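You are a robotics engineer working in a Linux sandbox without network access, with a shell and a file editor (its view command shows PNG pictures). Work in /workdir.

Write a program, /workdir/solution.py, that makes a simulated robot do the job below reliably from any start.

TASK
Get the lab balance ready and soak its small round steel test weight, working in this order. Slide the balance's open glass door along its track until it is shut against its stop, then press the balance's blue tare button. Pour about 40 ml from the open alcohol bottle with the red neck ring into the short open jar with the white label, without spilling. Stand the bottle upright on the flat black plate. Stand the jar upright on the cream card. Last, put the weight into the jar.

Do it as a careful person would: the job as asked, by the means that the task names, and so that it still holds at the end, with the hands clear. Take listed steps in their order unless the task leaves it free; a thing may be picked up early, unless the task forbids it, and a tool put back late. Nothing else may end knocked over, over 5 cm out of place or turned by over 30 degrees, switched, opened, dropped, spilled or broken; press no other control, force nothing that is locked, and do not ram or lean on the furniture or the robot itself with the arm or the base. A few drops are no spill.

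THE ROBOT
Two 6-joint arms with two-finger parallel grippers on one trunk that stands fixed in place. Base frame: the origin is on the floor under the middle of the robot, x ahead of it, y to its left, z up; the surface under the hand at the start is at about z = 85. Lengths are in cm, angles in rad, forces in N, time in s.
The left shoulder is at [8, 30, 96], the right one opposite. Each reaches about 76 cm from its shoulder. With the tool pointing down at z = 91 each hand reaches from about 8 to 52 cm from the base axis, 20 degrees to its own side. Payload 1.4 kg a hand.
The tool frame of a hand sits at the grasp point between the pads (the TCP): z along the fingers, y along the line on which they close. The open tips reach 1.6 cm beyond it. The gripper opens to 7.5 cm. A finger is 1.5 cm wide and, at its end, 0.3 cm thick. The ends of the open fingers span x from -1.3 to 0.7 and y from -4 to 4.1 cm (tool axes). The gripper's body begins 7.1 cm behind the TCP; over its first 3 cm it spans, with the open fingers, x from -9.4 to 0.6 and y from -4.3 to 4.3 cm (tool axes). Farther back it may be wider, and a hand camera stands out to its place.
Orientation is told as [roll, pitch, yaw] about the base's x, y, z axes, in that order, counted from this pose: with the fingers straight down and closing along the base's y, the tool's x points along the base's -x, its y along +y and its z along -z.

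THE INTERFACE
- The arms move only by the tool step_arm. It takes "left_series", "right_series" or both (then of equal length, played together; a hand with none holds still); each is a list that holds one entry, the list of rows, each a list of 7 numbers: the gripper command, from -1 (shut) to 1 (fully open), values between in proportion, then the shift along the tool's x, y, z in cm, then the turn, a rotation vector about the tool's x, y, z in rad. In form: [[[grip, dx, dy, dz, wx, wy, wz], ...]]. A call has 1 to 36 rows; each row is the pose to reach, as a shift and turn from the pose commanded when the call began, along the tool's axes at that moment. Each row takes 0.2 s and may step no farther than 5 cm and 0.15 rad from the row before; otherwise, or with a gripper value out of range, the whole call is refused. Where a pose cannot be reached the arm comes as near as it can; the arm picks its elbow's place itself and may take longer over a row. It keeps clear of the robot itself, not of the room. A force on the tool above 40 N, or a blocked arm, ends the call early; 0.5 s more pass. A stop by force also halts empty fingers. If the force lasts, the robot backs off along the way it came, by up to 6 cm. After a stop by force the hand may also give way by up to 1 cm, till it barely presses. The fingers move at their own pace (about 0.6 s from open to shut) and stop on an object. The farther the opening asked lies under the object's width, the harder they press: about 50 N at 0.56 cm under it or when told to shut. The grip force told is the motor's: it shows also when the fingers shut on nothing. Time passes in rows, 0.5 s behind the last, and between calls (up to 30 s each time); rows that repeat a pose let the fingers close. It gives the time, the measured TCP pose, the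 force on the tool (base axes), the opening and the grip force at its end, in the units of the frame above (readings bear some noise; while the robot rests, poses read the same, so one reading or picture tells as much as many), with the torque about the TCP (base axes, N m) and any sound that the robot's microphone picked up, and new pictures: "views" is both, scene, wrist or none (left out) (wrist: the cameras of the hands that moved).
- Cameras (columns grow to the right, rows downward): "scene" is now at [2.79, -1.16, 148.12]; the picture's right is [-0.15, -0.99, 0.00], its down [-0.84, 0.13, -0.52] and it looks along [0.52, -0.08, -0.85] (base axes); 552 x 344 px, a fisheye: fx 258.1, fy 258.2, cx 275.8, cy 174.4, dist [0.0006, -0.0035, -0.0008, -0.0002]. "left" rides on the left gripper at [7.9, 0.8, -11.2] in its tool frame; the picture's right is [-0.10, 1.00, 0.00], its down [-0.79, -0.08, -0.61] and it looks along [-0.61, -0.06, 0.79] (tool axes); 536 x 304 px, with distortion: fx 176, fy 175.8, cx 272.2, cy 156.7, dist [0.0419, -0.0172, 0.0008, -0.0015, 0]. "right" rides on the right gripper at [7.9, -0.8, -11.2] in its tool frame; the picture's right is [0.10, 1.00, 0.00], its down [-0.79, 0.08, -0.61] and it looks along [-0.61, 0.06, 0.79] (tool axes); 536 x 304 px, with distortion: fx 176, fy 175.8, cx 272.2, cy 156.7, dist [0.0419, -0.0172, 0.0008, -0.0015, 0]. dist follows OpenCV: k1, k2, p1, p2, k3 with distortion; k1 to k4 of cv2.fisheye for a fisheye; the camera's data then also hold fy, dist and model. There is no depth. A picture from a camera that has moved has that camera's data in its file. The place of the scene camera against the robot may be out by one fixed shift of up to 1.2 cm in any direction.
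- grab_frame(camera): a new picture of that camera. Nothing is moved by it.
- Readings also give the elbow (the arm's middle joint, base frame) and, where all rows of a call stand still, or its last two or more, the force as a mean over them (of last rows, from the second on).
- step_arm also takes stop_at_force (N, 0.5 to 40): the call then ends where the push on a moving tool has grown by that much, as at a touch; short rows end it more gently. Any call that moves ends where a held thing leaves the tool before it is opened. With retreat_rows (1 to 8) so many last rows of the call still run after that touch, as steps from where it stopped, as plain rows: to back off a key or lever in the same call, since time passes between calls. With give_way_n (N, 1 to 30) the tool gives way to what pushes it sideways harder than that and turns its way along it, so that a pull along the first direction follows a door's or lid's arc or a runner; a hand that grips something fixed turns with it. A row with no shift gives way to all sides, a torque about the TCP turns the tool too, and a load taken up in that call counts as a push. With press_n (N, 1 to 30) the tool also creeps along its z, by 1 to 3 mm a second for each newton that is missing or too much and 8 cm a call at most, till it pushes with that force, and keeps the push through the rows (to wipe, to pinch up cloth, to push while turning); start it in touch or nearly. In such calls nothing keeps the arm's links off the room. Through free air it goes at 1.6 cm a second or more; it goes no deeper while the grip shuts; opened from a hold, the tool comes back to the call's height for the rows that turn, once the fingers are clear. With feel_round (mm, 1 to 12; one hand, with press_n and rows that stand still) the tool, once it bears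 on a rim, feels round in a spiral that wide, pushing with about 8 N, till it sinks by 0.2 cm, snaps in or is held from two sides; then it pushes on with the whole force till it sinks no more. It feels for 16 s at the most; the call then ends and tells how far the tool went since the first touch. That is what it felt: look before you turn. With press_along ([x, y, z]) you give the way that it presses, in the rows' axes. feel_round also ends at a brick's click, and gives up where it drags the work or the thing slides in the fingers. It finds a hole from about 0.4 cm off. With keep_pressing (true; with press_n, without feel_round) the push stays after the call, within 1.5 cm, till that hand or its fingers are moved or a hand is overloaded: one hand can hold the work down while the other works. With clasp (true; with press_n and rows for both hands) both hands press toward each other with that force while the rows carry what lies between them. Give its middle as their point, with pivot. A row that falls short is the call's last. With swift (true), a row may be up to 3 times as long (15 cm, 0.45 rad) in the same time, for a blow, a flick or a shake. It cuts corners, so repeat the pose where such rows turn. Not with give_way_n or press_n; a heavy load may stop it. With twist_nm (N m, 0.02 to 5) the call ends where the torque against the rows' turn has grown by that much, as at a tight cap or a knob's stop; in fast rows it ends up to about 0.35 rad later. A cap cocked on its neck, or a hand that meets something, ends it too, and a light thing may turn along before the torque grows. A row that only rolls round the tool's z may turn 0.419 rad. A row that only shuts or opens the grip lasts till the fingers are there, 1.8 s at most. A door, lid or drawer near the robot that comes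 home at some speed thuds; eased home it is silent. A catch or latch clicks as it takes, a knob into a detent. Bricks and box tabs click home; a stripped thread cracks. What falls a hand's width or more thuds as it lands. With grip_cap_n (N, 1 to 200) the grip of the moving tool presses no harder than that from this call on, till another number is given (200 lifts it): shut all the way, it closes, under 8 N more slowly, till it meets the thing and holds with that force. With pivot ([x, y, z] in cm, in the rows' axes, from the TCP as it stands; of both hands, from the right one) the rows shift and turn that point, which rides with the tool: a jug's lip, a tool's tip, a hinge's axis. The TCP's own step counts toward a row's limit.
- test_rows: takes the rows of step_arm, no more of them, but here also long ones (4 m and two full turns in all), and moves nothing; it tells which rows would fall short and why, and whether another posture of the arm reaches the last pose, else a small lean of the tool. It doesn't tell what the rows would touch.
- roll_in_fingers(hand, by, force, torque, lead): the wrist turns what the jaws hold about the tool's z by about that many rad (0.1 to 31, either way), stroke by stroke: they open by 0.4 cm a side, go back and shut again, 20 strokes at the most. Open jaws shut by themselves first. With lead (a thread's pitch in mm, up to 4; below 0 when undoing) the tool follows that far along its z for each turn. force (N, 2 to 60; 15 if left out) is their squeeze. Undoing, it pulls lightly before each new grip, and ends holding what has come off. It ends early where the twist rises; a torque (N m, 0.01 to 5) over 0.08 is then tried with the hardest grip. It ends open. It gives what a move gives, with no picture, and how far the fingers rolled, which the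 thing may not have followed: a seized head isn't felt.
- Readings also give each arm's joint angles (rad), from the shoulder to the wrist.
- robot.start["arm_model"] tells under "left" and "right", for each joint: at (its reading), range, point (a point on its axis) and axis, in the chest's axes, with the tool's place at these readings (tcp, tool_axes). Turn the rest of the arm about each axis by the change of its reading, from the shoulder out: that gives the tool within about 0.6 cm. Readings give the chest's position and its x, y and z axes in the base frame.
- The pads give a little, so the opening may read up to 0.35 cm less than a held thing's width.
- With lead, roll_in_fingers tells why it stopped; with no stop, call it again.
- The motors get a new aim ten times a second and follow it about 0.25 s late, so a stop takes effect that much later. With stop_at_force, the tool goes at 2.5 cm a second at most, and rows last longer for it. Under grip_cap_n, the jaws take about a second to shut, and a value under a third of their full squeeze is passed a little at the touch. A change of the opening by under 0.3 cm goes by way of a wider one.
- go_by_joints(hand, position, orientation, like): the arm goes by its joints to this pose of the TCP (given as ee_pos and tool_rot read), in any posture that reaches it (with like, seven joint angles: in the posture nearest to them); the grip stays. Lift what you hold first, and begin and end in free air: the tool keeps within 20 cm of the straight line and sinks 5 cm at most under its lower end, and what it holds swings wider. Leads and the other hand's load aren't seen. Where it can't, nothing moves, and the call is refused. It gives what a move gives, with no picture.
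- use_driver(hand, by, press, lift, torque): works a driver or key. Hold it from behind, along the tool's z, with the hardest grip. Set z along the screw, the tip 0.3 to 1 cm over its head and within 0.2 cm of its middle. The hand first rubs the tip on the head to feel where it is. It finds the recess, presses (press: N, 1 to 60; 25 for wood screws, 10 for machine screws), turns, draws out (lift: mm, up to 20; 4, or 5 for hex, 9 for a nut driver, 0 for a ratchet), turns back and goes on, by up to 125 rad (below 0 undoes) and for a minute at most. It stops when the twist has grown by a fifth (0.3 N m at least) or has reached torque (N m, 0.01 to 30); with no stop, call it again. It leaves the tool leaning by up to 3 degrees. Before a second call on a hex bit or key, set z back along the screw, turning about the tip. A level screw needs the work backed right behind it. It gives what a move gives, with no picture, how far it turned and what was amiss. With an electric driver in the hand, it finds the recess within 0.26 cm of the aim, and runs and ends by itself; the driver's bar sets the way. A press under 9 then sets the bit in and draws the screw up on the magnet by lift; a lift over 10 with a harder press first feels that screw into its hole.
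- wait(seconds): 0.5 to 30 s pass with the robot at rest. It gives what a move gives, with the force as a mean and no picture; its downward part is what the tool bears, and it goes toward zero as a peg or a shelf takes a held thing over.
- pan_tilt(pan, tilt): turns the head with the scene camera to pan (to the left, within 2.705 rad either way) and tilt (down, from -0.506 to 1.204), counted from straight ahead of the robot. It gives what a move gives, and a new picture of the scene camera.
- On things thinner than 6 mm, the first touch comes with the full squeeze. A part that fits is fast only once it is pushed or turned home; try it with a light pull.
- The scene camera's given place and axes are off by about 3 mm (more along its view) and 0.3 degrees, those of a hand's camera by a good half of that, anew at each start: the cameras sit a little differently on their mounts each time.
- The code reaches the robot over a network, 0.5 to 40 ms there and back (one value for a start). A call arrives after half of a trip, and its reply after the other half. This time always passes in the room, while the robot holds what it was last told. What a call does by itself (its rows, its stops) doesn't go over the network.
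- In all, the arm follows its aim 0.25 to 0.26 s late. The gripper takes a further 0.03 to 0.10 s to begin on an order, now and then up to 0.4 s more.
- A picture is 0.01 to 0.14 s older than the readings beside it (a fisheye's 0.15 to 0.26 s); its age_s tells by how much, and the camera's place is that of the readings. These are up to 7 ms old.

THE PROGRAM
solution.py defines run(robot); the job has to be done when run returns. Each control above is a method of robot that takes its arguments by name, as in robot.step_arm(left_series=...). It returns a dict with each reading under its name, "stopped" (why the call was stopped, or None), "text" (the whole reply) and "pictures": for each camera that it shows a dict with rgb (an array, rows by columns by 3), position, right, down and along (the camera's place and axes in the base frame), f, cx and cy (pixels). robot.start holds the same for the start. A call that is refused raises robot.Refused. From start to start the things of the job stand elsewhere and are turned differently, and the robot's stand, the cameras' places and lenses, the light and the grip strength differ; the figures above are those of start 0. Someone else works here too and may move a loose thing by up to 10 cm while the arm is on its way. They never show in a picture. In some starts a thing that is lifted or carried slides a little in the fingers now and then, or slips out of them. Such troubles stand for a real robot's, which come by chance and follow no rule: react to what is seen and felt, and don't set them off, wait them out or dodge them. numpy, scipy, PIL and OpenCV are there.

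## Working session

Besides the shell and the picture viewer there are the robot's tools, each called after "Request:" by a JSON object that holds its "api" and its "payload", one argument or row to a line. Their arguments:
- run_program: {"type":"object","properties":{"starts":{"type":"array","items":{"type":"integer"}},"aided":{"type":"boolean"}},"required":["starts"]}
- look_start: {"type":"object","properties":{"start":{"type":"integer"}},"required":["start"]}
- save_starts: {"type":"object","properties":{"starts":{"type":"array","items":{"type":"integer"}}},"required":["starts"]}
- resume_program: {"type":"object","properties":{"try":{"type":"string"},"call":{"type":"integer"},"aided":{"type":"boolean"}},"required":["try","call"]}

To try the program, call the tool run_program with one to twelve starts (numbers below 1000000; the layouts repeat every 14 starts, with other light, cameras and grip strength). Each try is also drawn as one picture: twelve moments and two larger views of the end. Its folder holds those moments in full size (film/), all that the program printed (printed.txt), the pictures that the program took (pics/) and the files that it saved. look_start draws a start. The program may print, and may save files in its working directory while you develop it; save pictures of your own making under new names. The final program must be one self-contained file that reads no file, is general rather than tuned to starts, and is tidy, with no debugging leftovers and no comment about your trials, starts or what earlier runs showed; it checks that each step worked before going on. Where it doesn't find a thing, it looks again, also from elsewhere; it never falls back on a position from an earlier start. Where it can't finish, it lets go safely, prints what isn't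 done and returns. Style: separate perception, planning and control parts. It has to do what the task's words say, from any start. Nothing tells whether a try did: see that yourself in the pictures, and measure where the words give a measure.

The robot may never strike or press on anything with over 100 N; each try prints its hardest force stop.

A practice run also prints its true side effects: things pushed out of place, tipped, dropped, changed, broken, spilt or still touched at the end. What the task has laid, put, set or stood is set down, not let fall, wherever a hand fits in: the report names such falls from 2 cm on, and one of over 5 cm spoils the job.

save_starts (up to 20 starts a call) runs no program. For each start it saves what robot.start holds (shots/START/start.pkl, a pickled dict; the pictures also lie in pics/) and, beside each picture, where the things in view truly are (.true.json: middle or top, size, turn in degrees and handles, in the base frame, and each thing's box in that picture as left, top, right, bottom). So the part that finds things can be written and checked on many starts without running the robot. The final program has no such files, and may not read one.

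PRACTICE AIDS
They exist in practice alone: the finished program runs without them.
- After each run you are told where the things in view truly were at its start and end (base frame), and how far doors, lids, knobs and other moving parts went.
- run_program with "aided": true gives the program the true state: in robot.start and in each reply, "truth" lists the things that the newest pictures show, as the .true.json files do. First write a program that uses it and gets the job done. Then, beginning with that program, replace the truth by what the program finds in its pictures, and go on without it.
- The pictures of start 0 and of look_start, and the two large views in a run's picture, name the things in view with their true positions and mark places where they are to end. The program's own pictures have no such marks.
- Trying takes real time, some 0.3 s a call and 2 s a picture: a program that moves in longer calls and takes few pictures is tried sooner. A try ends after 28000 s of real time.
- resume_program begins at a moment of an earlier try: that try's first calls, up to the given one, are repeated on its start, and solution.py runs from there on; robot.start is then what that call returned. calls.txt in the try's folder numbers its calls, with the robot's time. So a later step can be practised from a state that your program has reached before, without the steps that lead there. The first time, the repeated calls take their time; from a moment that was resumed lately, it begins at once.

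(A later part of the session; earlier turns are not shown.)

Request:
{"api": "run_program", "payload": {
  "starts": [0,1,2,3,4,5,6,7,8,9,11,13],
  "aided": true
}}

```text
start 0: the program ran to its end; ended at 589 s after 335 calls; force stops 0; side effects: none; picture: runs/038_start0/film.png
truly, at the start (base frame, cm): lab balance side door middle [70.1, 0.9, 104.2], slid to 10.8 (shut 0.0, open 10.8); alcohol bottle middle [55.9, -15.9, 91.4], turned 14.0 degrees; nozzle tip jar middle [49.6, 17.3, 89.4], turned -38.0 degrees; black shim plate middle [48.3, -8.5, 85.1], turned -114.0 degrees; lot card middle [45.3, 6.9, 85.0], turned -70.0 degrees; test weight middle [43.1, 34.9, 86.8], turned 108.0 degrees; lab beaker middle [56.0, -25.0, 89.7], turned -90.0 degrees; nozzle tip middle [50.0, -46.0, 86.5], turned -90.0 degrees; sponge middle [61.0, -41.0, 86.6]; curing box cord middle [70.8, 44.4, 85.8]; lid middle [75.0, -25.0, 85.8], turned -90.0 degrees; curing box plug middle [75.8, 40.0, 90.2], turned -90.0 degrees; balance pan middle [73.6, 15.2, 94.3], turned -150.0 degrees; lab balance middle [72.3, 17.5, 100.5], turned -150.0 degrees; degreaser spray bottle middle [77.0, -47.0, 96.2], turned 110.0 degrees; pre-inked stamp middle [50.0, 70.0, 88.7], turned -90.0 degrees
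truly, at the end (base frame, cm): lab balance side door middle [70.1, 0.9, 104.2], slid to 10.8 (shut 0.0, open 10.8); lab balance tare button middle [62.4, 22.6, 91.1], slid to -0.0 (shut 0.0, open 0.2); alcohol bottle middle [48.7, -8.8, 91.7], turned 65.0 degrees; nozzle tip jar middle [45.3, 6.9, 89.4], turned -59.0 degrees; black shim plate middle [48.3, -8.5, 85.1], turned -114.0 degrees; lot card middle [45.3, 6.9, 85.0], turned -70.0 degrees; nozzle tip middle [50.0, -46.0, 86.5], turned -90.0 degrees; nozzle tip middle [50.0, -43.0, 86.5], turned -90.0 degrees; nozzle tip middle [50.0, -40.0, 86.5], turned -90.0 degrees; nozzle tip middle [50.0, -37.0, 86.5], turned -90.0 degrees; pre-inked stamp middle [50.0, 70.0, 88.7], turned -90.0 degrees
truly, parts that move: lab balance side door slides from 0 (shut) to 108 (open) mm: 108 at the start, 108 to 108 on the way, 108 at the end; white print button slides from 0 (shut) to 4 (open) mm: -0 at the start, -0 to -0 on the way, -0 at the end; lab balance tare button slides from 0 (shut) to 2 (open) mm: -0 at the start, -0 to -0 on the way, -0 at the end; printer power switch turns from 0 (shut) to 90 (open) degrees: 90 at the start, 90 to 90 on the way, 90 at the end; curing box drawer slides from 0 (shut) to 160 (open) mm: 0 at the start, 0 to 0 on the way, 0 at the end
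recovered
edge -0.6 [([50.9, -8.2, 91.7], 0)] [50.9 -8.6 85.3]
 79   find bottle scene True [51.52 -4.93 85.27] [50.95 -3.49 85.21] 0.0 [0.71 1.  ]
recovered
edge 0.2 [([51.1, -3.1, 91.6], 6)] [50.9 -3.5 85.2]
154   POUR (True, array([49.66, 17.11, 85.  ])) 2.0 28.5 73.5 2.3 tilt 81.03
239   find weight scene True [50.76 12.95 85.  ] [49.88 17.5  86.2 ] 1.2 [0.77 1.  ]
recovered
toppled [([48.3, 17.5, 86.2], 90)] jar [([45.3, 6.9, 89.4], 0)] [49.9 17.5 86.2]
242   INSPECT True [ 48.47  17.38 179.94] [([48.3, 17.5, 86.2], -90.0, 90)]
265   INSPECT False [46.79 17.73 -1.25] [([46.9, 17.9, 86.8], -49.0, 0)]
calls 335 pics 132 cpu 166

start 1: the program ran to its end; ended at 488 s after 288 calls; force stops 0; side effects: none; picture: runs/038_start1/film.png
truly, at the start (base frame, cm): lab balance side door middle [75.1, -4.1, 104.2], slid to 10.8 (shut 0.0, open 10.8); alcohol bottle middle [66.4, -15.8, 91.4], turned 99.0 degrees; nozzle tip jar middle [58.0, 14.0, 89.4], turned -90.0 degrees; black shim plate middle [51.9, -16.8, 85.1], turned -112.0 degrees; lot card middle [48.7, 9.3, 85.0], turned -80.0 degrees; test weight middle [50.7, 29.8, 86.8], turned -45.0 degrees; lab beaker middle [61.0, -30.0, 89.7], turned -90.0 degrees; nozzle tip middle [55.0, -48.0, 86.5], turned -90.0 degrees; nozzle tip middle [55.0, -51.0, 86.5], turned -90.0 degrees; sponge middle [66.0, -46.0, 86.6]; curing box cord middle [75.8, 39.4, 85.8]; pre-inked stamp middle [55.0, 65.0, 88.7], turned -90.0 degrees; curing box plug middle [80.8, 35.0, 90.2], turned -90.0 degrees; lid middle [80.0, -30.0, 85.8], turned -90.0 degrees; balance pan middle [78.6, 10.2, 94.3], turned -150.0 degrees
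truly, at the end (base frame, cm): lab balance side door middle [75.1, -4.1, 104.2], slid to 10.8 (shut 0.0, open 10.8); lab balance tare button middle [67.4, 17.6, 91.1], slid to -0.0 (shut 0.0, open 0.2); alcohol bottle middle [52.2, -17.2, 91.7], turned 102.0 degrees; nozzle tip jar middle [48.8, 9.4, 89.4], turned -88.0 degrees; black shim plate middle [51.9, -16.8, 85.1], turned -112.0 degrees; lot card middle [48.7, 9.3, 85.0], turned -80.0 degrees; test weight middle [48.3, 8.9, 87.2], turned 48.0 degrees; nozzle tip middle [55.0, -51.0, 86.5], turned -90.0 degrees; nozzle tip middle [55.0, -48.0, 86.5], turned -90.0 degrees; nozzle tip middle [55.0, -45.0, 86.5], turned -90.0 degrees; nozzle tip middle [55.0, -42.0, 86.5], turned -90.0 degrees; pre-inked stamp middle [55.0, 65.0, 88.7], turned -90.0 degrees
truly, parts that move: lab balance side door slides from 0 (shut) to 108 (open) mm: 108 at the start, 108 to 108 on the way, 108 at the end; white print button slides from 0 (shut) to 4 (open) mm: -0 at the start, -0 to -0 on the way, -0 at the end; printer power switch turns from 0 (shut) to 90 (open) degrees: 90 at the start, 90 to 90 on the way, 90 at the end; lab balance tare button slides from 0 (shut) to 2 (open) mm: -0 at the start, -0 to -0 on the way, -0 at the end; curing box drawer slides from 0 (shut) to 160 (open) mm: 0 at the start, 0 to 0 on the way, 0 at the end; purple start button slides from 0 (shut) to 4 (open) mm: -0 at the start, -0 to -0 on the way, -0 at the end
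recovered
edge -1.1 [([52.6, -13.6, 91.7], 0)] [ 52.6 -13.9  85.3]
recovered
edge 0.6 [([55.3, -20.3, 91.6], 6)] [ 55.2 -20.6  85.2]
145   POUR (True, array([58.18, 13.86, 85.  ])) 2.26 12.81 57.81 2.3 tilt 81.18
230   find weight scene True [54.1  15.54 85.  ] [50.25 17.08 86.2 ] 1.2 [0.71 1.  ]
recovered
toppled [([51.4, 17.5, 86.2], 90)] jar [([48.8, 9.4, 89.4], 0)] [50.2 17.1 86.2]
233   find weight left True [50.35 17.23 86.2 ] [53.16 17.27 86.2 ] 1.2 [0.78 1.  ]
233   INSPECT True [ 51.67  17.31 178.38] [([51.4, 17.5, 86.2], -92.0, 90)]
255   INSPECT False [53.1  20.29  1.37] [([53.0, 20.4, 86.8], 48.0, 0)]
calls 288 pics 113 cpu 126

start 2: the program ran to its end; ended at 565 s after 333 calls; force stops 0; side effects: none; picture: runs/038_start2/film.png
truly, at the start (base frame, cm): lab balance side door middle [75.1, -9.1, 104.2], slid to 10.8 (shut 0.0, open 10.8); lab balance tare button middle [67.4, 12.6, 91.1], slid to -0.0 (shut 0.0, open 0.2); alcohol bottle middle [66.1, -24.0, 91.4], turned -95.0 degrees; nozzle tip jar middle [51.5, 14.0, 89.4], turned -101.0 degrees; black shim plate middle [56.1, -25.7, 85.1], turned -171.0 degrees; lot card middle [50.4, -4.1, 85.0], turned 5.0 degrees; test weight middle [53.5, 26.1, 86.8], turned -176.0 degrees; lab beaker middle [61.0, -35.0, 89.7], turned -90.0 degrees; nozzle tip middle [55.0, -50.0, 86.5], turned -90.0 degrees; nozzle tip middle [55.0, -53.0, 86.5], turned -90.0 degrees; nozzle tip middle [55.0, -56.0, 86.5], turned -90.0 degrees; sponge middle [66.0, -51.0, 86.6]; pre-inked stamp middle [55.0, 60.0, 88.7], turned -90.0 degrees; curing box cord middle [75.8, 34.4, 85.8]; curing box plug middle [80.8, 30.0, 90.2], turned -90.0 degrees; lid middle [80.0, -35.0, 85.8], turned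 -90.0 degrees
truly, at the end (base frame, cm): lab balance side door middle [75.1, -9.1, 104.2], slid to 10.8 (shut 0.0, open 10.8); lab balance tare button middle [67.4, 12.6, 91.1], slid to -0.0 (shut 0.0, open 0.2); alcohol bottle middle [56.6, -25.8, 91.7], turned -52.0 degrees; nozzle tip jar middle [50.3, -4.2, 89.4], turned -121.0 degrees; black shim plate middle [56.1, -25.7, 85.1], turned -171.0 degrees; lot card middle [50.4, -4.1, 85.0], turned 5.0 degrees; test weight middle [50.5, -4.3, 87.2], turned -117.0 degrees; nozzle tip middle [55.0, -50.0, 86.5], turned -90.0 degrees; nozzle tip middle [55.0, -53.0, 86.5], turned -90.0 degrees; nozzle tip middle [55.0, -47.0, 86.5], turned -90.0 degrees; pre-inked stamp middle [55.0, 60.0, 88.7], turned -90.0 degrees
truly, parts that move: lab balance side door slides from 0 (shut) to 108 (open) mm: 108 at the start, 108 to 108 on the way, 108 at the end; lab balance tare button slides from 0 (shut) to 2 (open) mm: -0 at the start, -0 to -0 on the way, -0 at the end; white print button slides from 0 (shut) to 4 (open) mm: -0 at the start, -0 to -0 on the way, -0 at the end; printer power switch turns from 0 (shut) to 90 (open) degrees: 90 at the start, 90 to 90 on the way, 90 at the end; curing box drawer slides from 0 (shut) to 160 (open) mm: 0 at the start, 0 to 0 on the way, 0 at the end; purple start button slides from 0 (shut) to 4 (open) mm: -0 at the start, -0 to -0 on the way, -0 at the end; curing time dial turns from 0 (shut) to 180 (open) degrees: 0 at the start, 0 to 0 on the way, 0 at the end
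 40   find bottle scene True [ 57.4  -28.21  85.3 ] [ 57.62 -29.7   85.23] 0.0 [0.73 1.  ]
recovered
edge -0.7 [([57.4, -29.5, 91.6], 5)] [ 57.6 -29.6  85.2]
recovered
edge 2.2 [([54.2, -31.8, 91.5], 4)] [ 54.6 -32.1  85.1]
118   POUR (True, array([51.83, 13.96, 85.  ])) 2.07 58.7 113.7 2.8 tilt 81.12
220   find weight scene True [55.48  1.75 85.  ] [52.71  2.14 85.  ] 0.0 [0.69 1.  ]
recovered
toppled [([52.4, 2.0, 86.2], 90)] jar [([50.4, -4.0, 89.4], 0)] [52.7  2.1 85. ]
227   find weight left True [52.71  2.14 85.  ] [51.81  2.24 86.2 ] 1.2 [0.67 1.  ]
227   INSPECT True [ 53.3    2.06 353.1 ] [([52.4, 2.0, 86.2], 88.0, 90)]
259   find weight left True [50.36 12.78 86.2 ] [51.62 14.9  86.2 ] 1.2 [0.7 1. ]
259   INSPECT True [ 50.85  13.62 238.95] [([50.5, 13.3, 86.2], 146.0, 90)]
recovered
284   INSPECT False [51.09 15.27  0.66] [([50.8, 15.3, 86.8], -96.0, 0)]
calls 333 pics 131 cpu 150

start 3: the program ran to its end; ended at 605 s after 353 calls; force stops 0; side effects: none; picture: runs/038_start3/film.png
truly, at the start (base frame, cm): lab balance side door middle [70.1, 0.9, 104.2], slid to 10.8 (shut 0.0, open 10.8); alcohol bottle middle [48.9, -6.6, 91.4], turned 63.0 degrees; nozzle tip jar middle [45.5, 17.4, 89.4], turned -99.0 degrees; black shim plate middle [45.4, -20.8, 85.1], turned -138.0 degrees; lot card middle [45.1, 5.7, 85.0], turned 50.0 degrees; test weight middle [43.7, 37.2, 86.8], turned -104.0 degrees; lab beaker middle [56.0, -25.0, 89.7], turned -90.0 degrees; nozzle tip middle [50.0, -43.0, 86.5], turned -90.0 degrees; nozzle tip middle [50.0, -46.0, 86.5], turned -90.0 degrees; sponge middle [61.0, -41.0, 86.6]; curing box cord middle [70.8, 44.4, 85.8]; lid middle [75.0, -25.0, 85.8], turned -90.0 degrees; curing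 box plug middle [75.8, 40.0, 90.2], turned -90.0 degrees; balance pan middle [73.6, 15.2, 94.3], turned -150.0 degrees; lab balance middle [72.3, 17.5, 100.5], turned -150.0 degrees; degreaser spray bottle middle [77.0, -47.0, 96.2], turned 110.0 degrees
truly, at the end (base frame, cm): lab balance side door middle [70.1, 0.9, 104.2], slid to 10.8 (shut 0.0, open 10.8); lab balance tare button middle [62.4, 22.6, 91.1], slid to -0.0 (shut 0.0, open 0.2); alcohol bottle middle [45.8, -20.8, 91.7], turned 72.0 degrees; nozzle tip jar middle [45.1, 5.7, 89.4], turned -113.0 degrees; black shim plate middle [45.4, -20.8, 85.1], turned -138.0 degrees; lot card middle [45.1, 5.7, 85.0], turned 50.0 degrees; test weight middle [45.1, 5.5, 87.2], turned -27.0 degrees; nozzle tip middle [50.0, -46.0, 86.5], turned -90.0 degrees; nozzle tip middle [50.0, -43.0, 86.5], turned -90.0 degrees; nozzle tip middle [50.0, -40.0, 86.5], turned -90.0 degrees; nozzle tip middle [50.0, -37.0, 86.5], turned -90.0 degrees; pre-inked stamp middle [50.0, 70.0, 88.7], turned -90.0 degrees
truly, parts that move: lab balance side door slides from 0 (shut) to 108 (open) mm: 108 at the start, 108 to 108 on the way, 108 at the end; white print button slides from 0 (shut) to 4 (open) mm: -0 at the start, -0 to -0 on the way, -0 at the end; lab balance tare button slides from 0 (shut) to 2 (open) mm: -0 at the start, -0 to -0 on the way, -0 at the end; printer power switch turns from 0 (shut) to 90 (open) degrees: 90 at the start, 90 to 90 on the way, 90 at the end; curing box drawer slides from 0 (shut) to 160 (open) mm: 0 at the start, 0 to 0 on the way, 0 at the end
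recovered
edge -1.2 [([47.3, -18.0, 91.7], 0)] [ 47.5 -18.6  85.3]
recovered
edge 0.8 [([50.1, -16.6, 91.6], 5)] [ 50.1 -17.2  85.2]
144   POUR (True, array([45.51, 17.16, 85.  ])) 2.37 79.99 124.99 2.3 tilt 81.64
recovered
toppled [([48.4, 12.3, 86.2], 90)] jar [([45.1, 5.7, 89.4], 0)] [50.  11.9 86.2]
243   INSPECT True [ 48.53  12.08 176.96] [([48.4, 12.3, 86.2], 84.0, 90)]
274   find weight left True [48.72 14.7  86.2 ] [46.23 15.62 86.2 ] 1.2 [0.67 1.  ]
274   INSPECT True [ 47.65  15.11 340.41] [([47.1, 15.6, 86.2], 70.0, 90)]
295   find weight left True [47.66 24.11 86.2 ] [45.68 21.09 86.2 ] 1.2 [0.55 1.  ]
295   INSPECT True [46.36 22.43 62.92] [([46.5, 23.0, 86.2], -27.0, 90)]
316   INSPECT False [45.13 23.96  1.11] [([45.2, 24.3, 86.8], -4.0, 0)]
calls 353 pics 136 cpu 172

start 4: the program ran to its end; ended at 449 s after 254 calls; force stops 0; side effects: none; picture: runs/038_start4/film.png
truly, at the start (base frame, cm): lab balance side door middle [75.1, 5.9, 104.2], slid to 10.8 (shut 0.0, open 10.8); alcohol bottle middle [63.8, -10.8, 91.4], turned -30.0 degrees; nozzle tip jar middle [50.5, 32.3, 89.4], turned -52.0 degrees; black shim plate middle [56.5, -4.2, 85.1], turned -155.0 degrees; lot card middle [50.4, 7.2, 85.0], turned 175.0 degrees; nozzle tip middle [55.0, -32.0, 86.5], turned -90.0 degrees; nozzle tip middle [55.0, -35.0, 86.5], turned -90.0 degrees; nozzle tip middle [55.0, -38.0, 86.5], turned -90.0 degrees; nozzle tip middle [55.0, -41.0, 86.5], turned -90.0 degrees; lab beaker middle [61.0, -20.0, 89.7], turned -90.0 degrees; sponge middle [66.0, -36.0, 86.6]; lid middle [80.0, -20.0, 85.8], turned -90.0 degrees; degreaser spray bottle middle [82.0, -42.0, 96.2], turned 110.0 degrees
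truly, at the end (base frame, cm): lab balance side door middle [75.1, 5.9, 104.2], slid to 10.8 (shut 0.0, open 10.8); lab balance tare button middle [67.4, 27.6, 91.1], slid to -0.0 (shut 0.0, open 0.2); alcohol bottle middle [57.0, -4.6, 91.7], turned -28.0 degrees; nozzle tip jar middle [50.2, 7.3, 89.4], turned -82.0 degrees; black shim plate middle [56.5, -4.2, 85.1], turned -155.0 degrees; lot card middle [50.4, 7.2, 85.0], turned 175.0 degrees; test weight middle [55.9, 2.9, 86.2], turned 125.0 degrees; nozzle tip middle [55.0, -41.0, 86.5], turned -90.0 degrees; nozzle tip middle [55.0, -38.0, 86.5], turned -90.0 degrees; nozzle tip middle [55.0, -35.0, 86.5], turned -90.0 degrees
truly, parts that move: lab balance side door slides from 0 (shut) to 108 (open) mm: 108 at the start, 108 to 108 on the way, 108 at the end; lab balance tare button slides from 0 (shut) to 2 (open) mm: -0 at the start, -0 to -0 on the way, -0 at the end; white print button slides from 0 (shut) to 4 (open) mm: -0 at the start, -0 to -0 on the way, -0 at the end; printer power switch turns from 0 (shut) to 90 (open) degrees: 90 at the start, 90 to 90 on the way, 90 at the end; curing box drawer slides from 0 (shut) to 160 (open) mm: 0 at the start, 0 to 0 on the way, 0 at the end
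recovered
edge -0.6 [([53.4, -7.3, 91.7], 0)] [53.3 -7.4 85.3]
recovered
edge 0.9 [([61.9, -1.4, 91.6], 5)] [61.9 -1.6 85.2]
134   POUR (True, array([50.67, 32.38, 85.  ])) 1.99 48.06 93.06 2.3 tilt 81.37
recovered
toppled [([55.9, 2.9, 86.2], 90)] jar [([50.2, 7.3, 89.4], 0)] [57.2  3.6 86.2]
246   find weight scene True [57.19  3.6  86.2 ] [54.42  2.36 86.2 ] 1.2 [0.72 1.  ]
250   find weight scene True [54.43  2.35 86.2 ] [57.31  3.42 86.2 ] 1.2 [0.67 1.  ]
254   find weight scene True [57.32  3.42 86.2 ] [54.44  2.35 86.2 ] 1.2 [0.72 1.  ]
FAILED the weight cannot be seen from near by
calls 254 pics 105 cpu 127

start 5: the program ran to its end; ended at 546 s after 334 calls; force stops 0; side effects: none; picture: runs/038_start5/film.png
truly, at the start (base frame, cm): lab balance side door middle [75.1, -4.1, 104.2], slid to 10.8 (shut 0.0, open 10.8); lab balance tare button middle [67.4, 17.6, 91.1], slid to -0.0 (shut 0.0, open 0.2); alcohol bottle middle [66.3, -16.6, 91.4], turned 157.0 degrees; nozzle tip jar middle [53.7, 11.8, 89.4], turned 158.0 degrees; black shim plate middle [56.2, -20.2, 85.1], turned 154.0 degrees; lot card middle [55.0, 2.0, 85.0], turned -90.0 degrees; test weight middle [49.4, 26.0, 86.8], turned 64.0 degrees; lab beaker middle [61.0, -30.0, 89.7], turned -90.0 degrees; nozzle tip middle [55.0, -48.0, 86.5], turned -90.0 degrees; nozzle tip middle [55.0, -51.0, 86.5], turned -90.0 degrees; sponge middle [66.0, -46.0, 86.6]; curing box cord middle [75.8, 39.4, 85.8]; pre-inked stamp middle [55.0, 65.0, 88.7], turned -90.0 degrees; lid middle [80.0, -30.0, 85.8], turned -90.0 degrees; curing box plug middle [80.8, 35.0, 90.2], turned -90.0 degrees; balance pan middle [78.6, 10.2, 94.3], turned -150.0 degrees
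truly, at the end (base frame, cm): lab balance side door middle [75.1, -4.1, 104.2], slid to 10.8 (shut 0.0, open 10.8); lab balance tare button middle [67.4, 17.6, 91.1], slid to -0.0 (shut 0.0, open 0.2); alcohol bottle middle [56.4, -20.5, 91.7], turned 172.0 degrees; nozzle tip jar middle [54.6, 2.3, 89.4], turned 166.0 degrees; black shim plate middle [56.3, -20.3, 85.1], turned 154.0 degrees; lot card middle [55.1, 2.2, 85.0], turned -90.0 degrees; test weight middle [55.1, 1.8, 87.2], turned -38.0 degrees; nozzle tip middle [55.0, -51.0, 86.5], turned -90.0 degrees; nozzle tip middle [55.0, -48.0, 86.5], turned -90.0 degrees; nozzle tip middle [55.0, -45.0, 86.5], turned -90.0 degrees; nozzle tip middle [55.0, -42.0, 86.5], turned -90.0 degrees; pre-inked stamp middle [55.0, 65.0, 88.7], turned -90.0 degrees
truly, parts that move: lab balance side door slides from 0 (shut) to 108 (open) mm: 108 at the start, 108 to 108 on the way, 108 at the end; lab balance tare button slides from 0 (shut) to 2 (open) mm: -0 at the start, -0 to -0 on the way, -0 at the end; printer power switch turns from 0 (shut) to 90 (open) degrees: 90 at the start, 90 to 90 on the way, 90 at the end; white print button slides from 0 (shut) to 4 (open) mm: -0 at the start, -0 to -0 on the way, -0 at the end; purple start button slides from 0 (shut) to 4 (open) mm: -0 at the start, -0 to -0 on the way, -0 at the end; curing box drawer slides from 0 (shut) to 160 (open) mm: 0 at the start, 0 to 0 on the way, 0 at the end
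recovered
edge -0.9 [([59.9, -20.4, 91.7], 0)] [ 59.8 -20.7  85.3]
recovered
edge 2.1 [([50.8, -15.5, 91.5], 4)] [ 50.8 -15.7  85.1]
138   POUR (True, array([53.78, 11.71, 85.  ])) 2.03 9.01 54.01 2.3 tilt 81.23
262   find weight scene True [52.41  8.97 85.  ] [50.26  9.24 86.2 ] 1.2 [0.76 1.  ]
recovered
toppled [([49.0, 8.1, 86.2], 90)] jar [([54.9, 1.9, 89.4], 0)] [50.2  9.2 86.2]
265   INSPECT True [ 49.3    8.23 224.25] [([49.0, 8.1, 86.2], 131.0, 90)]
288   INSPECT False [50.43 15.06  1.71] [([50.2, 15.0, 86.8], -44.0, 0)]
calls 334 pics 127 cpu 148

start 6: the program ran to its end; ended at 421 s after 256 calls; force stops 0; side effects: none; picture: runs/038_start6/film.png
truly, at the start (base frame, cm): lab balance side door middle [75.1, -4.1, 104.2], slid to 10.8 (shut 0.0, open 10.8); lab balance tare button middle [67.4, 17.6, 91.1], slid to -0.0 (shut 0.0, open 0.2); alcohol bottle middle [60.1, -12.3, 91.4], turned -18.0 degrees; nozzle tip jar middle [53.1, 12.0, 89.4], turned 67.0 degrees; black shim plate middle [56.8, -17.3, 85.1], turned 157.0 degrees; lot card middle [49.4, 1.6, 85.0], turned 78.0 degrees; test weight middle [55.4, 29.5, 86.8], turned -42.0 degrees; lab beaker middle [61.0, -30.0, 89.7], turned -90.0 degrees; nozzle tip middle [55.0, -48.0, 86.5], turned -90.0 degrees; nozzle tip middle [55.0, -51.0, 86.5], turned -90.0 degrees; sponge middle [66.0, -46.0, 86.6]; curing box cord middle [75.8, 39.4, 85.8]; pre-inked stamp middle [55.0, 65.0, 88.7], turned -90.0 degrees; lid middle [80.0, -30.0, 85.8], turned -90.0 degrees; curing box plug middle [80.8, 35.0, 90.2], turned -90.0 degrees; balance pan middle [78.6, 10.2, 94.3], turned -150.0 degrees
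truly, at the end (base frame, cm): lab balance side door middle [75.1, -4.1, 104.2], slid to 10.8 (shut 0.0, open 10.8); lab balance tare button middle [67.4, 17.6, 91.1], slid to -0.0 (shut 0.0, open 0.2); alcohol bottle middle [57.2, -17.1, 91.7], turned -29.0 degrees; nozzle tip jar middle [49.1, 1.7, 89.4], turned 54.0 degrees; black shim plate middle [56.7, -17.4, 85.1], turned 157.0 degrees; lot card middle [49.4, 1.6, 85.0], turned 78.0 degrees; test weight middle [49.3, 1.4, 87.2], turned -75.0 degrees; nozzle tip middle [55.0, -51.0, 86.5], turned -90.0 degrees; nozzle tip middle [55.0, -48.0, 86.5], turned -90.0 degrees; nozzle tip middle [55.0, -45.0, 86.5], turned -90.0 degrees; nozzle tip middle [55.0, -42.0, 86.5], turned -90.0 degrees; pre-inked stamp middle [55.0, 65.0, 88.7], turned -90.0 degrees
truly, parts that move: lab balance side door slides from 0 (shut) to 108 (open) mm: 108 at the start, 108 to 108 on the way, 108 at the end; lab balance tare button slides from 0 (shut) to 2 (open) mm: -0 at the start, -0 to -0 on the way, -0 at the end; printer power switch turns from 0 (shut) to 90 (open) degrees: 90 at the start, 90 to 90 on the way, 90 at the end; white print button slides from 0 (shut) to 4 (open) mm: -0 at the start, -0 to -0 on the way, -0 at the end; degreaser spray bottle trigger turns from 0 (shut) to 20 (open) degrees: -0 at the start, -0 to -0 on the way, -0 at the end; curing box drawer slides from 0 (shut) to 160 (open) mm: 0 at the start, 0 to 0 on the way, 0 at the end; purple start button slides from 0 (shut) to 4 (open) mm: -0 at the start, -0 to -0 on the way, -0 at the end; curing time dial turns from 0 (shut) to 180 (open) degrees: 0 at the start, 0 to 0 on the way, 0 at the end
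 13   find bottle left True [ 62.25 -13.06  85.  ] [ 60.36 -12.56  85.06] 0.0 [0.71 0.83]
recovered
edge -0.7 [([54.3, -18.8, 91.7], 0)] [ 54.3 -18.9  85.3]
recovered
edge 0.6 [([57.9, -12.9, 91.6], 6)] [ 57.8 -13.2  85.2]
141   POUR (True, array([53.36, 11.97, 85.  ])) 2.09 56.63 111.63 2.8 tilt 81.11
no topple spot
calls 256 pics 101 cpu 119

start 7: the program ran to its end; ended at 413 s after 231 calls; force stops 0; side effects: none; picture: runs/038_start7/film.png
truly, at the start (base frame, cm): lab balance side door middle [75.1, -14.1, 104.2], slid to 10.8 (shut 0.0, open 10.8); lab balance tare button middle [67.4, 7.6, 91.1], slid to -0.0 (shut 0.0, open 0.2); alcohol bottle middle [59.5, -27.9, 91.4], turned 87.0 degrees; nozzle tip jar middle [48.1, 3.0, 89.4], turned -170.0 degrees; black shim plate middle [50.1, -29.6, 85.1], turned 47.0 degrees; lot card middle [51.3, -14.5, 85.0], turned -106.0 degrees; test weight middle [51.2, 16.9, 86.8], turned 105.0 degrees; lab beaker middle [61.0, -40.0, 89.7], turned -90.0 degrees; nozzle tip middle [55.0, -52.0, 86.5], turned -90.0 degrees; nozzle tip middle [55.0, -55.0, 86.5], turned -90.0 degrees; pre-inked stamp middle [55.0, 55.0, 88.7], turned -90.0 degrees; nozzle tip middle [55.0, -58.0, 86.5], turned -90.0 degrees; nozzle tip middle [55.0, -61.0, 86.5], turned -90.0 degrees; curing box cord middle [75.8, 29.4, 85.8]; sponge middle [66.0, -56.0, 86.6]; curing box plug middle [80.8, 25.0, 90.2], turned -90.0 degrees
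truly, at the end (base frame, cm): lab balance side door middle [75.1, -14.1, 104.2], slid to 10.8 (shut 0.0, open 10.8); lab balance tare button middle [67.4, 7.6, 91.1], slid to -0.0 (shut 0.0, open 0.2); alcohol bottle middle [50.3, -29.5, 91.7], turned 81.0 degrees; nozzle tip jar middle [51.5, -14.5, 89.4], turned 178.0 degrees; black shim plate middle [50.1, -29.6, 85.1], turned 47.0 degrees; lot card middle [51.3, -14.5, 85.0], turned -106.0 degrees; test weight middle [51.1, -7.5, 86.2], turned 113.0 degrees; pre-inked stamp middle [55.0, 55.0, 88.7], turned -90.0 degrees; nozzle tip middle [55.0, -52.0, 86.5], turned -90.0 degrees; nozzle tip middle [55.0, -55.0, 86.5], turned -90.0 degrees
truly, parts that move: lab balance side door slides from 0 (shut) to 108 (open) mm: 108 at the start, 108 to 108 on the way, 108 at the end; lab balance tare button slides from 0 (shut) to 2 (open) mm: -0 at the start, -0 to -0 on the way, -0 at the end; printer power switch turns from 0 (shut) to 90 (open) degrees: 90 at the start, 90 to 90 on the way, 90 at the end; white print button slides from 0 (shut) to 4 (open) mm: -0 at the start, -0 to -0 on the way, -0 at the end; purple start button slides from 0 (shut) to 4 (open) mm: -0 at the start, -0 to -0 on the way, -0 at the end
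recovered
edge -1.6 [([53.5, -29.0, 91.7], 0)] [ 53.2 -28.9  85.3]
recovered
edge 0.8 [([54.7, -25.5, 91.6], 5)] [ 54.3 -25.6  85.2]
116   POUR (True, array([47.83,  3.08, 85.  ])) 2.35 68.21 113.21 2.3 tilt 81.09
218   find weight scene True [52.59 -6.67 85.  ] [49.57 -8.25 86.2 ] 1.2 [0.6 1. ]
recovered
toppled [([51.1, -7.5, 86.2], 90)] jar [([51.5, -14.5, 89.4], 0)] [49.6 -8.2 86.2]
FAILED the weight cannot be seen from near by
calls 231 pics 97 cpu 117

start 8: the program ran to its end; ended at 470 s after 276 calls; force stops 0; side effects: none; picture: runs/038_start8/film.png
truly, at the start (base frame, cm): lab balance side door middle [75.1, 0.9, 104.2], slid to 10.8 (shut 0.0, open 10.8); alcohol bottle middle [65.8, -11.1, 91.4], turned -122.0 degrees; nozzle tip jar middle [53.9, 18.6, 89.4], turned -47.0 degrees; black shim plate middle [50.7, -13.8, 85.1], turned -32.0 degrees; lot card middle [50.1, 7.3, 85.0], turned -157.0 degrees; lab beaker middle [61.0, -25.0, 89.7], turned -90.0 degrees; nozzle tip middle [55.0, -46.0, 86.5], turned -90.0 degrees; sponge middle [66.0, -41.0, 86.6]; curing box cord middle [75.8, 44.4, 85.8]; lid middle [80.0, -25.0, 85.8], turned -90.0 degrees; curing box plug middle [80.8, 40.0, 90.2], turned -90.0 degrees; balance pan middle [78.6, 15.2, 94.3], turned -150.0 degrees; pre-inked stamp middle [55.0, 70.0, 88.7], turned -90.0 degrees; lab balance middle [77.3, 17.5, 100.5], turned -150.0 degrees
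truly, at the end (base frame, cm): lab balance side door middle [75.1, 0.9, 104.2], slid to 10.8 (shut 0.0, open 10.8); lab balance tare button middle [67.4, 22.6, 91.1], slid to -0.0 (shut 0.0, open 0.2); alcohol bottle middle [51.0, -14.3, 91.7], turned -118.0 degrees; nozzle tip jar middle [50.4, 7.3, 89.4], turned -68.0 degrees; black shim plate middle [50.7, -13.8, 85.1], turned -32.0 degrees; lot card middle [52.2, 7.7, 85.0], turned -162.0 degrees; test weight middle [51.6, 7.6, 87.2], turned -143.0 degrees; nozzle tip middle [55.0, -46.0, 86.5], turned -90.0 degrees; nozzle tip middle [55.0, -43.0, 86.5], turned -90.0 degrees; nozzle tip middle [55.0, -40.0, 86.5], turned -90.0 degrees; nozzle tip middle [55.0, -37.0, 86.5], turned -90.0 degrees; pre-inked stamp middle [55.0, 70.0, 88.7], turned -90.0 degrees
truly, parts that move: lab balance side door slides from 0 (shut) to 108 (open) mm: 108 at the start, 108 to 108 on the way, 108 at the end; white print button slides from 0 (shut) to 4 (open) mm: -0 at the start, -0 to -0 on the way, -0 at the end; printer power switch turns from 0 (shut) to 90 (open) degrees: 90 at the start, 90 to 90 on the way, 90 at the end; lab balance tare button slides from 0 (shut) to 2 (open) mm: -0 at the start, -0 to -0 on the way, -0 at the end; curing box drawer slides from 0 (shut) to 160 (open) mm: 0 at the start, 0 to 0 on the way, 0 at the end
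recovered
edge -1.6 [([53.6, -14.1, 91.7], 0)] [ 53.9 -13.9  85.3]
recovered
edge 0.8 [([52.9, -10.0, 91.6], 6)] [ 53.  -10.1  85.2]
150   POUR (True, array([54.38, 18.91, 85.  ])) 2.07 17.06 62.06 2.3 tilt 81.12
recovered
toppled [([54.5, 12.3, 86.8], 1)] jar [([50.2, 7.3, 89.4], 0)] [54.7 12.7 85. ]
240   INSPECT False [54.84 12.66 -0.46] [([54.5, 12.3, 86.8], -154.0, 1)]
calls 276 pics 115 cpu 137

start 9: the program ran to its end; ended at 434 s after 249 calls; force stops 0; side effects: none; picture: runs/038_start9/film.png
truly, at the start (base frame, cm): lab balance side door middle [70.1, 0.9, 104.2], slid to 10.8 (shut 0.0, open 10.8); alcohol bottle middle [60.2, -9.1, 91.4], turned -13.0 degrees; nozzle tip jar middle [50.3, 20.7, 89.4], turned 7.0 degrees; black shim plate middle [58.7, -3.0, 85.1], turned -155.0 degrees; lot card middle [45.7, 9.3, 85.0], turned -4.0 degrees; test weight middle [50.8, 32.0, 86.8], turned -88.0 degrees; nozzle tip middle [50.0, -43.0, 86.5], turned -90.0 degrees; lab beaker middle [56.0, -25.0, 89.7], turned -90.0 degrees; nozzle tip middle [50.0, -46.0, 86.5], turned -90.0 degrees; sponge middle [61.0, -41.0, 86.6]; curing box cord middle [70.8, 44.4, 85.8]; lid middle [75.0, -25.0, 85.8], turned -90.0 degrees; curing box plug middle [75.8, 40.0, 90.2], turned -90.0 degrees; balance pan middle [73.6, 15.2, 94.3], turned -150.0 degrees; lab balance middle [72.3, 17.5, 100.5], turned -150.0 degrees; degreaser spray bottle middle [77.0, -47.0, 96.2], turned 110.0 degrees
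truly, at the end (base frame, cm): lab balance side door middle [70.1, 0.9, 104.2], slid to 10.8 (shut 0.0, open 10.8); lab balance tare button middle [62.4, 22.6, 91.1], slid to -0.0 (shut 0.0, open 0.2); alcohol bottle middle [59.2, -3.1, 91.7], turned -12.0 degrees; nozzle tip jar middle [45.8, 9.2, 89.4], turned -6.0 degrees; black shim plate middle [58.7, -3.0, 85.1], turned -155.0 degrees; lot card middle [45.6, 9.5, 85.0], turned -5.0 degrees; test weight middle [45.8, 9.1, 87.2], turned -129.0 degrees; nozzle tip middle [50.0, -46.0, 86.5], turned -90.0 degrees; nozzle tip middle [50.0, -43.0, 86.5], turned -90.0 degrees; nozzle tip middle [50.0, -40.0, 86.5], turned -90.0 degrees; nozzle tip middle [50.0, -37.0, 86.5], turned -90.0 degrees; pre-inked stamp middle [50.0, 70.0, 88.7], turned -90.0 degrees
truly, parts that move: lab balance side door slides from 0 (shut) to 108 (open) mm: 108 at the start, 108 to 108 on the way, 108 at the end; white print button slides from 0 (shut) to 4 (open) mm: -0 at the start, -0 to -0 on the way, -0 at the end; lab balance tare button slides from 0 (shut) to 2 (open) mm: -0 at the start, -0 to -0 on the way, -0 at the end; printer power switch turns from 0 (shut) to 90 (open) degrees: 90 at the start, 90 to 90 on the way, 90 at the end; purple start button slides from 0 (shut) to 4 (open) mm: -0 at the start, -0 to -0 on the way, -0 at the end; curing box drawer slides from 0 (shut) to 160 (open) mm: 0 at the start, 0 to 0 on the way, 0 at the end
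recovered
edge -1.0 [([54.9, -3.5, 91.7], 0)] [54.8 -3.6 85.3]
recovered
edge 1.6 [([53.0, -6.3, 91.6], 4)] [53.3 -6.3 85.2]
110   POUR (True, array([50.18, 20.69, 85.  ])) 2.17 33.1 78.1 2.3 tilt 81.48
188   find weight scene True [50.3  14.75 85.  ] [49.32 21.71 86.2 ] 1.2 [0.81 1.  ]
recovered
toppled [([47.9, 21.6, 86.2], 90)] jar [([45.8, 9.2, 89.4], 0)] [49.3 21.7 86.2]
191   INSPECT True [ 47.91  21.7  180.71] [([47.9, 21.6, 86.2], 91.0, 90)]
211   INSPECT False [46.32 24.84 -0.03] [([46.5, 24.8, 86.8], -109.0, 0)]
calls 249 pics 100 cpu 119

start 11: the program ran to its end; ended at 552 s after 332 calls; force stops 0; side effects: none; picture: runs/038_start11/film.png
truly, at the start (base frame, cm): lab balance side door middle [75.1, 5.9, 104.2], slid to 10.8 (shut 0.0, open 10.8); alcohol bottle middle [66.1, -10.3, 91.4], turned 131.0 degrees; nozzle tip jar middle [51.0, 25.3, 89.4], turned 151.0 degrees; black shim plate middle [49.0, -12.5, 85.1], turned -36.0 degrees; lot card middle [52.2, 9.5, 85.0], turned 175.0 degrees; test weight middle [50.8, 46.0, 86.8], turned 51.0 degrees; nozzle tip middle [55.0, -32.0, 86.5], turned -90.0 degrees; nozzle tip middle [55.0, -35.0, 86.5], turned -90.0 degrees; nozzle tip middle [55.0, -38.0, 86.5], turned -90.0 degrees; nozzle tip middle [55.0, -41.0, 86.5], turned -90.0 degrees; lab beaker middle [61.0, -20.0, 89.7], turned -90.0 degrees; sponge middle [66.0, -36.0, 86.6]; lid middle [80.0, -20.0, 85.8], turned -90.0 degrees; degreaser spray bottle middle [82.0, -42.0, 96.2], turned 110.0 degrees
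truly, at the end (base frame, cm): lab balance side door middle [75.1, 5.9, 104.2], slid to 10.8 (shut 0.0, open 10.8); lab balance tare button middle [67.4, 27.6, 91.1], slid to -0.0 (shut 0.0, open 0.2); alcohol bottle middle [49.3, -12.9, 91.7], turned 120.0 degrees; nozzle tip jar middle [51.7, 9.6, 89.4], turned 165.0 degrees; black shim plate middle [49.0, -12.5, 85.1], turned -36.0 degrees; lot card middle [52.2, 9.5, 85.0], turned 175.0 degrees; test weight middle [51.6, 9.6, 87.2], turned 34.0 degrees; nozzle tip middle [55.0, -41.0, 86.5], turned -90.0 degrees; nozzle tip middle [55.0, -38.0, 86.5], turned -90.0 degrees; nozzle tip middle [55.0, -35.0, 86.5], turned -90.0 degrees; nozzle tip middle [55.0, -32.0, 86.5], turned -90.0 degrees
truly, parts that move: lab balance side door slides from 0 (shut) to 108 (open) mm: 108 at the start, 108 to 108 on the way, 108 at the end; lab balance tare button slides from 0 (shut) to 2 (open) mm: -0 at the start, -0 to -0 on the way, -0 at the end; printer power switch turns from 0 (shut) to 90 (open) degrees: 90 at the start, 90 to 90 on the way, 90 at the end; white print button slides from 0 (shut) to 4 (open) mm: -0 at the start, -0 to -0 on the way, -0 at the end; curing box drawer slides from 0 (shut) to 160 (open) mm: 0 at the start, 0 to 0 on the way, 0 at the end; curing time dial turns from 0 (shut) to 180 (open) degrees: 0 at the start, 0 to 0 on the way, 0 at the end
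no edge spot
recovered
edge 1.4 [([53.5, -17.4, 91.6], 5)] [ 53.  -17.6  85.2]
113   POUR (True, array([50.99, 25.31, 85.  ])) 1.99 24.07 69.07 2.3 tilt 81.34
recovered
228   find weight scene True [53.2  16.69 85.  ] [50.62 16.08 85.  ] 0.0 [0.73 1.  ]
recovered
toppled [([51.0, 16.1, 86.2], 90)] jar [([51.7, 9.6, 89.4], 0)] [50.6 16.  85. ]
231   find weight left True [50.62 16.03 85.  ] [52.49 16.85 86.2 ] 1.2 [0.56 1.  ]
231   INSPECT True [ 51.14  16.2  205.8 ] [([51.0, 16.1, 86.2], -66.0, 90)]
264   INSPECT True [ 52.73  19.8  167.55] [([52.5, 20.0, 86.2], -102.0, 90)]
292   INSPECT False [51.13 22.28  2.47] [([51.1, 22.3, 86.8], 48.0, 0)]
calls 332 pics 130 cpu 142

start 13: the program ran to its end; ended at 669 s after 390 calls; force stops 0; side effects: none; picture: runs/038_start13/film.png
truly, at the start (base frame, cm): lab balance side door middle [57.3, -56.0, 104.2], slid to 10.8 (shut 0.0, open 10.8); alcohol bottle middle [43.6, -53.7, 91.4], turned -134.0 degrees; nozzle tip jar middle [53.8, -30.8, 89.4], turned 108.0 degrees; black shim plate middle [32.3, -49.3, 85.1], turned 0.0 degrees; lot card middle [40.2, -39.8, 85.0], turned 173.0 degrees; test weight middle [63.4, -10.3, 86.8], turned -179.0 degrees; balance pan middle [69.8, -48.3, 94.3], turned 165.0 degrees; lab beaker middle [29.0, -64.3, 89.7], turned -135.0 degrees; lab balance middle [70.5, -45.8, 100.5], turned 165.0 degrees
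truly, at the end (base frame, cm): lab balance side door middle [57.3, -56.0, 104.2], slid to 10.8 (shut 0.0, open 10.8); lab balance tare button middle [67.2, -35.2, 91.1], slid to -0.0 (shut 0.0, open 0.2); alcohol bottle middle [32.8, -49.7, 91.7], turned -167.0 degrees; nozzle tip jar middle [40.1, -39.9, 89.4], turned 84.0 degrees; black shim plate middle [32.3, -49.3, 85.1], turned 0.0 degrees; lot card middle [40.2, -39.8, 85.0], turned 173.0 degrees; test weight middle [40.1, -39.9, 87.2], turned -155.0 degrees; lab beaker middle [29.0, -64.3, 89.7], turned -135.0 degrees; nozzle tip middle [16.3, -68.6, 86.5], turned -135.0 degrees; nozzle tip middle [14.1, -70.7, 86.5], turned -135.0 degrees; nozzle tip middle [12.0, -72.8, 86.5], turned -135.0 degrees; nozzle tip middle [9.9, -75.0, 86.5], turned -135.0 degrees; sponge middle [21.2, -79.2, 86.6]; lid middle [42.4, -77.8, 85.8], turned -135.0 degrees
truly, parts that move: lab balance side door slides from 0 (shut) to 108 (open) mm: 108 at the start, 108 to 108 on the way, 108 at the end; white print button slides from 0 (shut) to 4 (open) mm: -0 at the start, -0 to -0 on the way, -0 at the end; printer power switch turns from 0 (shut) to 90 (open) degrees: 90 at the start, 90 to 90 on the way, 90 at the end; lab balance tare button slides from 0 (shut) to 2 (open) mm: -0 at the start, -0 to -0 on the way, -0 at the end; curing box drawer slides from 0 (shut) to 160 (open) mm: 0 at the start, 0 to 0 on the way, 0 at the end
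 15   find bottle right True [ 45.13 -55.52  85.  ] [ 43.87 -54.02  85.  ] 0.0 [0.64 1.  ]
recovered
edge -0.5 [([29.8, -51.3, 91.7], 0)] [ 29.9 -51.3  85.3]
recovered
edge 0.8 [([34.9, -54.0, 91.6], 5)] [ 34.9 -53.9  85.2]
154   POUR (True, array([ 54.01, -30.85,  85.  ])) 2.59 -0.98 44.02 2.3 tilt 81.4
247 !! holding/_grip:2153/_shut_on stopped in row 1 (right hand): the held thing left the tool; the commanded pose is now the measured one ['stopped in row 1 (right hand): the held thing left the tool
252   INSPECT False [64.59 -9.91 -0.13] [([64.2, -10.0, 86.8], 173.0, 0)]
278 !! withdraw/travel/_carry stopped in row 14 (right hand): the held thing left the tool; the commanded pose is now the measured one ['stopped in row 14 (right hand): the held thing left the tool; t
recovered
285   INSPECT False [ 60.78 -24.33   0.6 ] [([60.8, -24.2, 86.8], -21.0, 0)]
290   find weight scene True [ 60.78 -24.33  85.  ] [ 54.51 -33.1   86.2 ] 1.2 [0.67 1.  ]
294   find weight scene True [ 54.6  -33.14  86.2 ] [ 66.11 -21.13  86.2 ] 1.2 [0.75 1.  ]
296   find weight right True [ 66.06 -21.23  86.2 ] [ 68.77 -21.07  86.2 ] 1.2 [0.61 1.  ]
296   INSPECT True [ 67.28 -21.24 186.63] [([67.1, -21.2, 86.8], -22.0, 0)]
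328   find weight right True [ 53.27 -26.74  85.  ] [ 53.47 -28.39  86.2 ] 1.2 [0.57 1.  ]
328   INSPECT True [ 52.98 -26.98 109.31] [([53.6, -26.2, 86.2], 18.0, 90)]
356   INSPECT False [ 47.37 -31.34  -0.37] [([47.3, -31.2, 86.8], -141.0, 0)]
no topple spot
calls 390 pics 145 cpu 188
```

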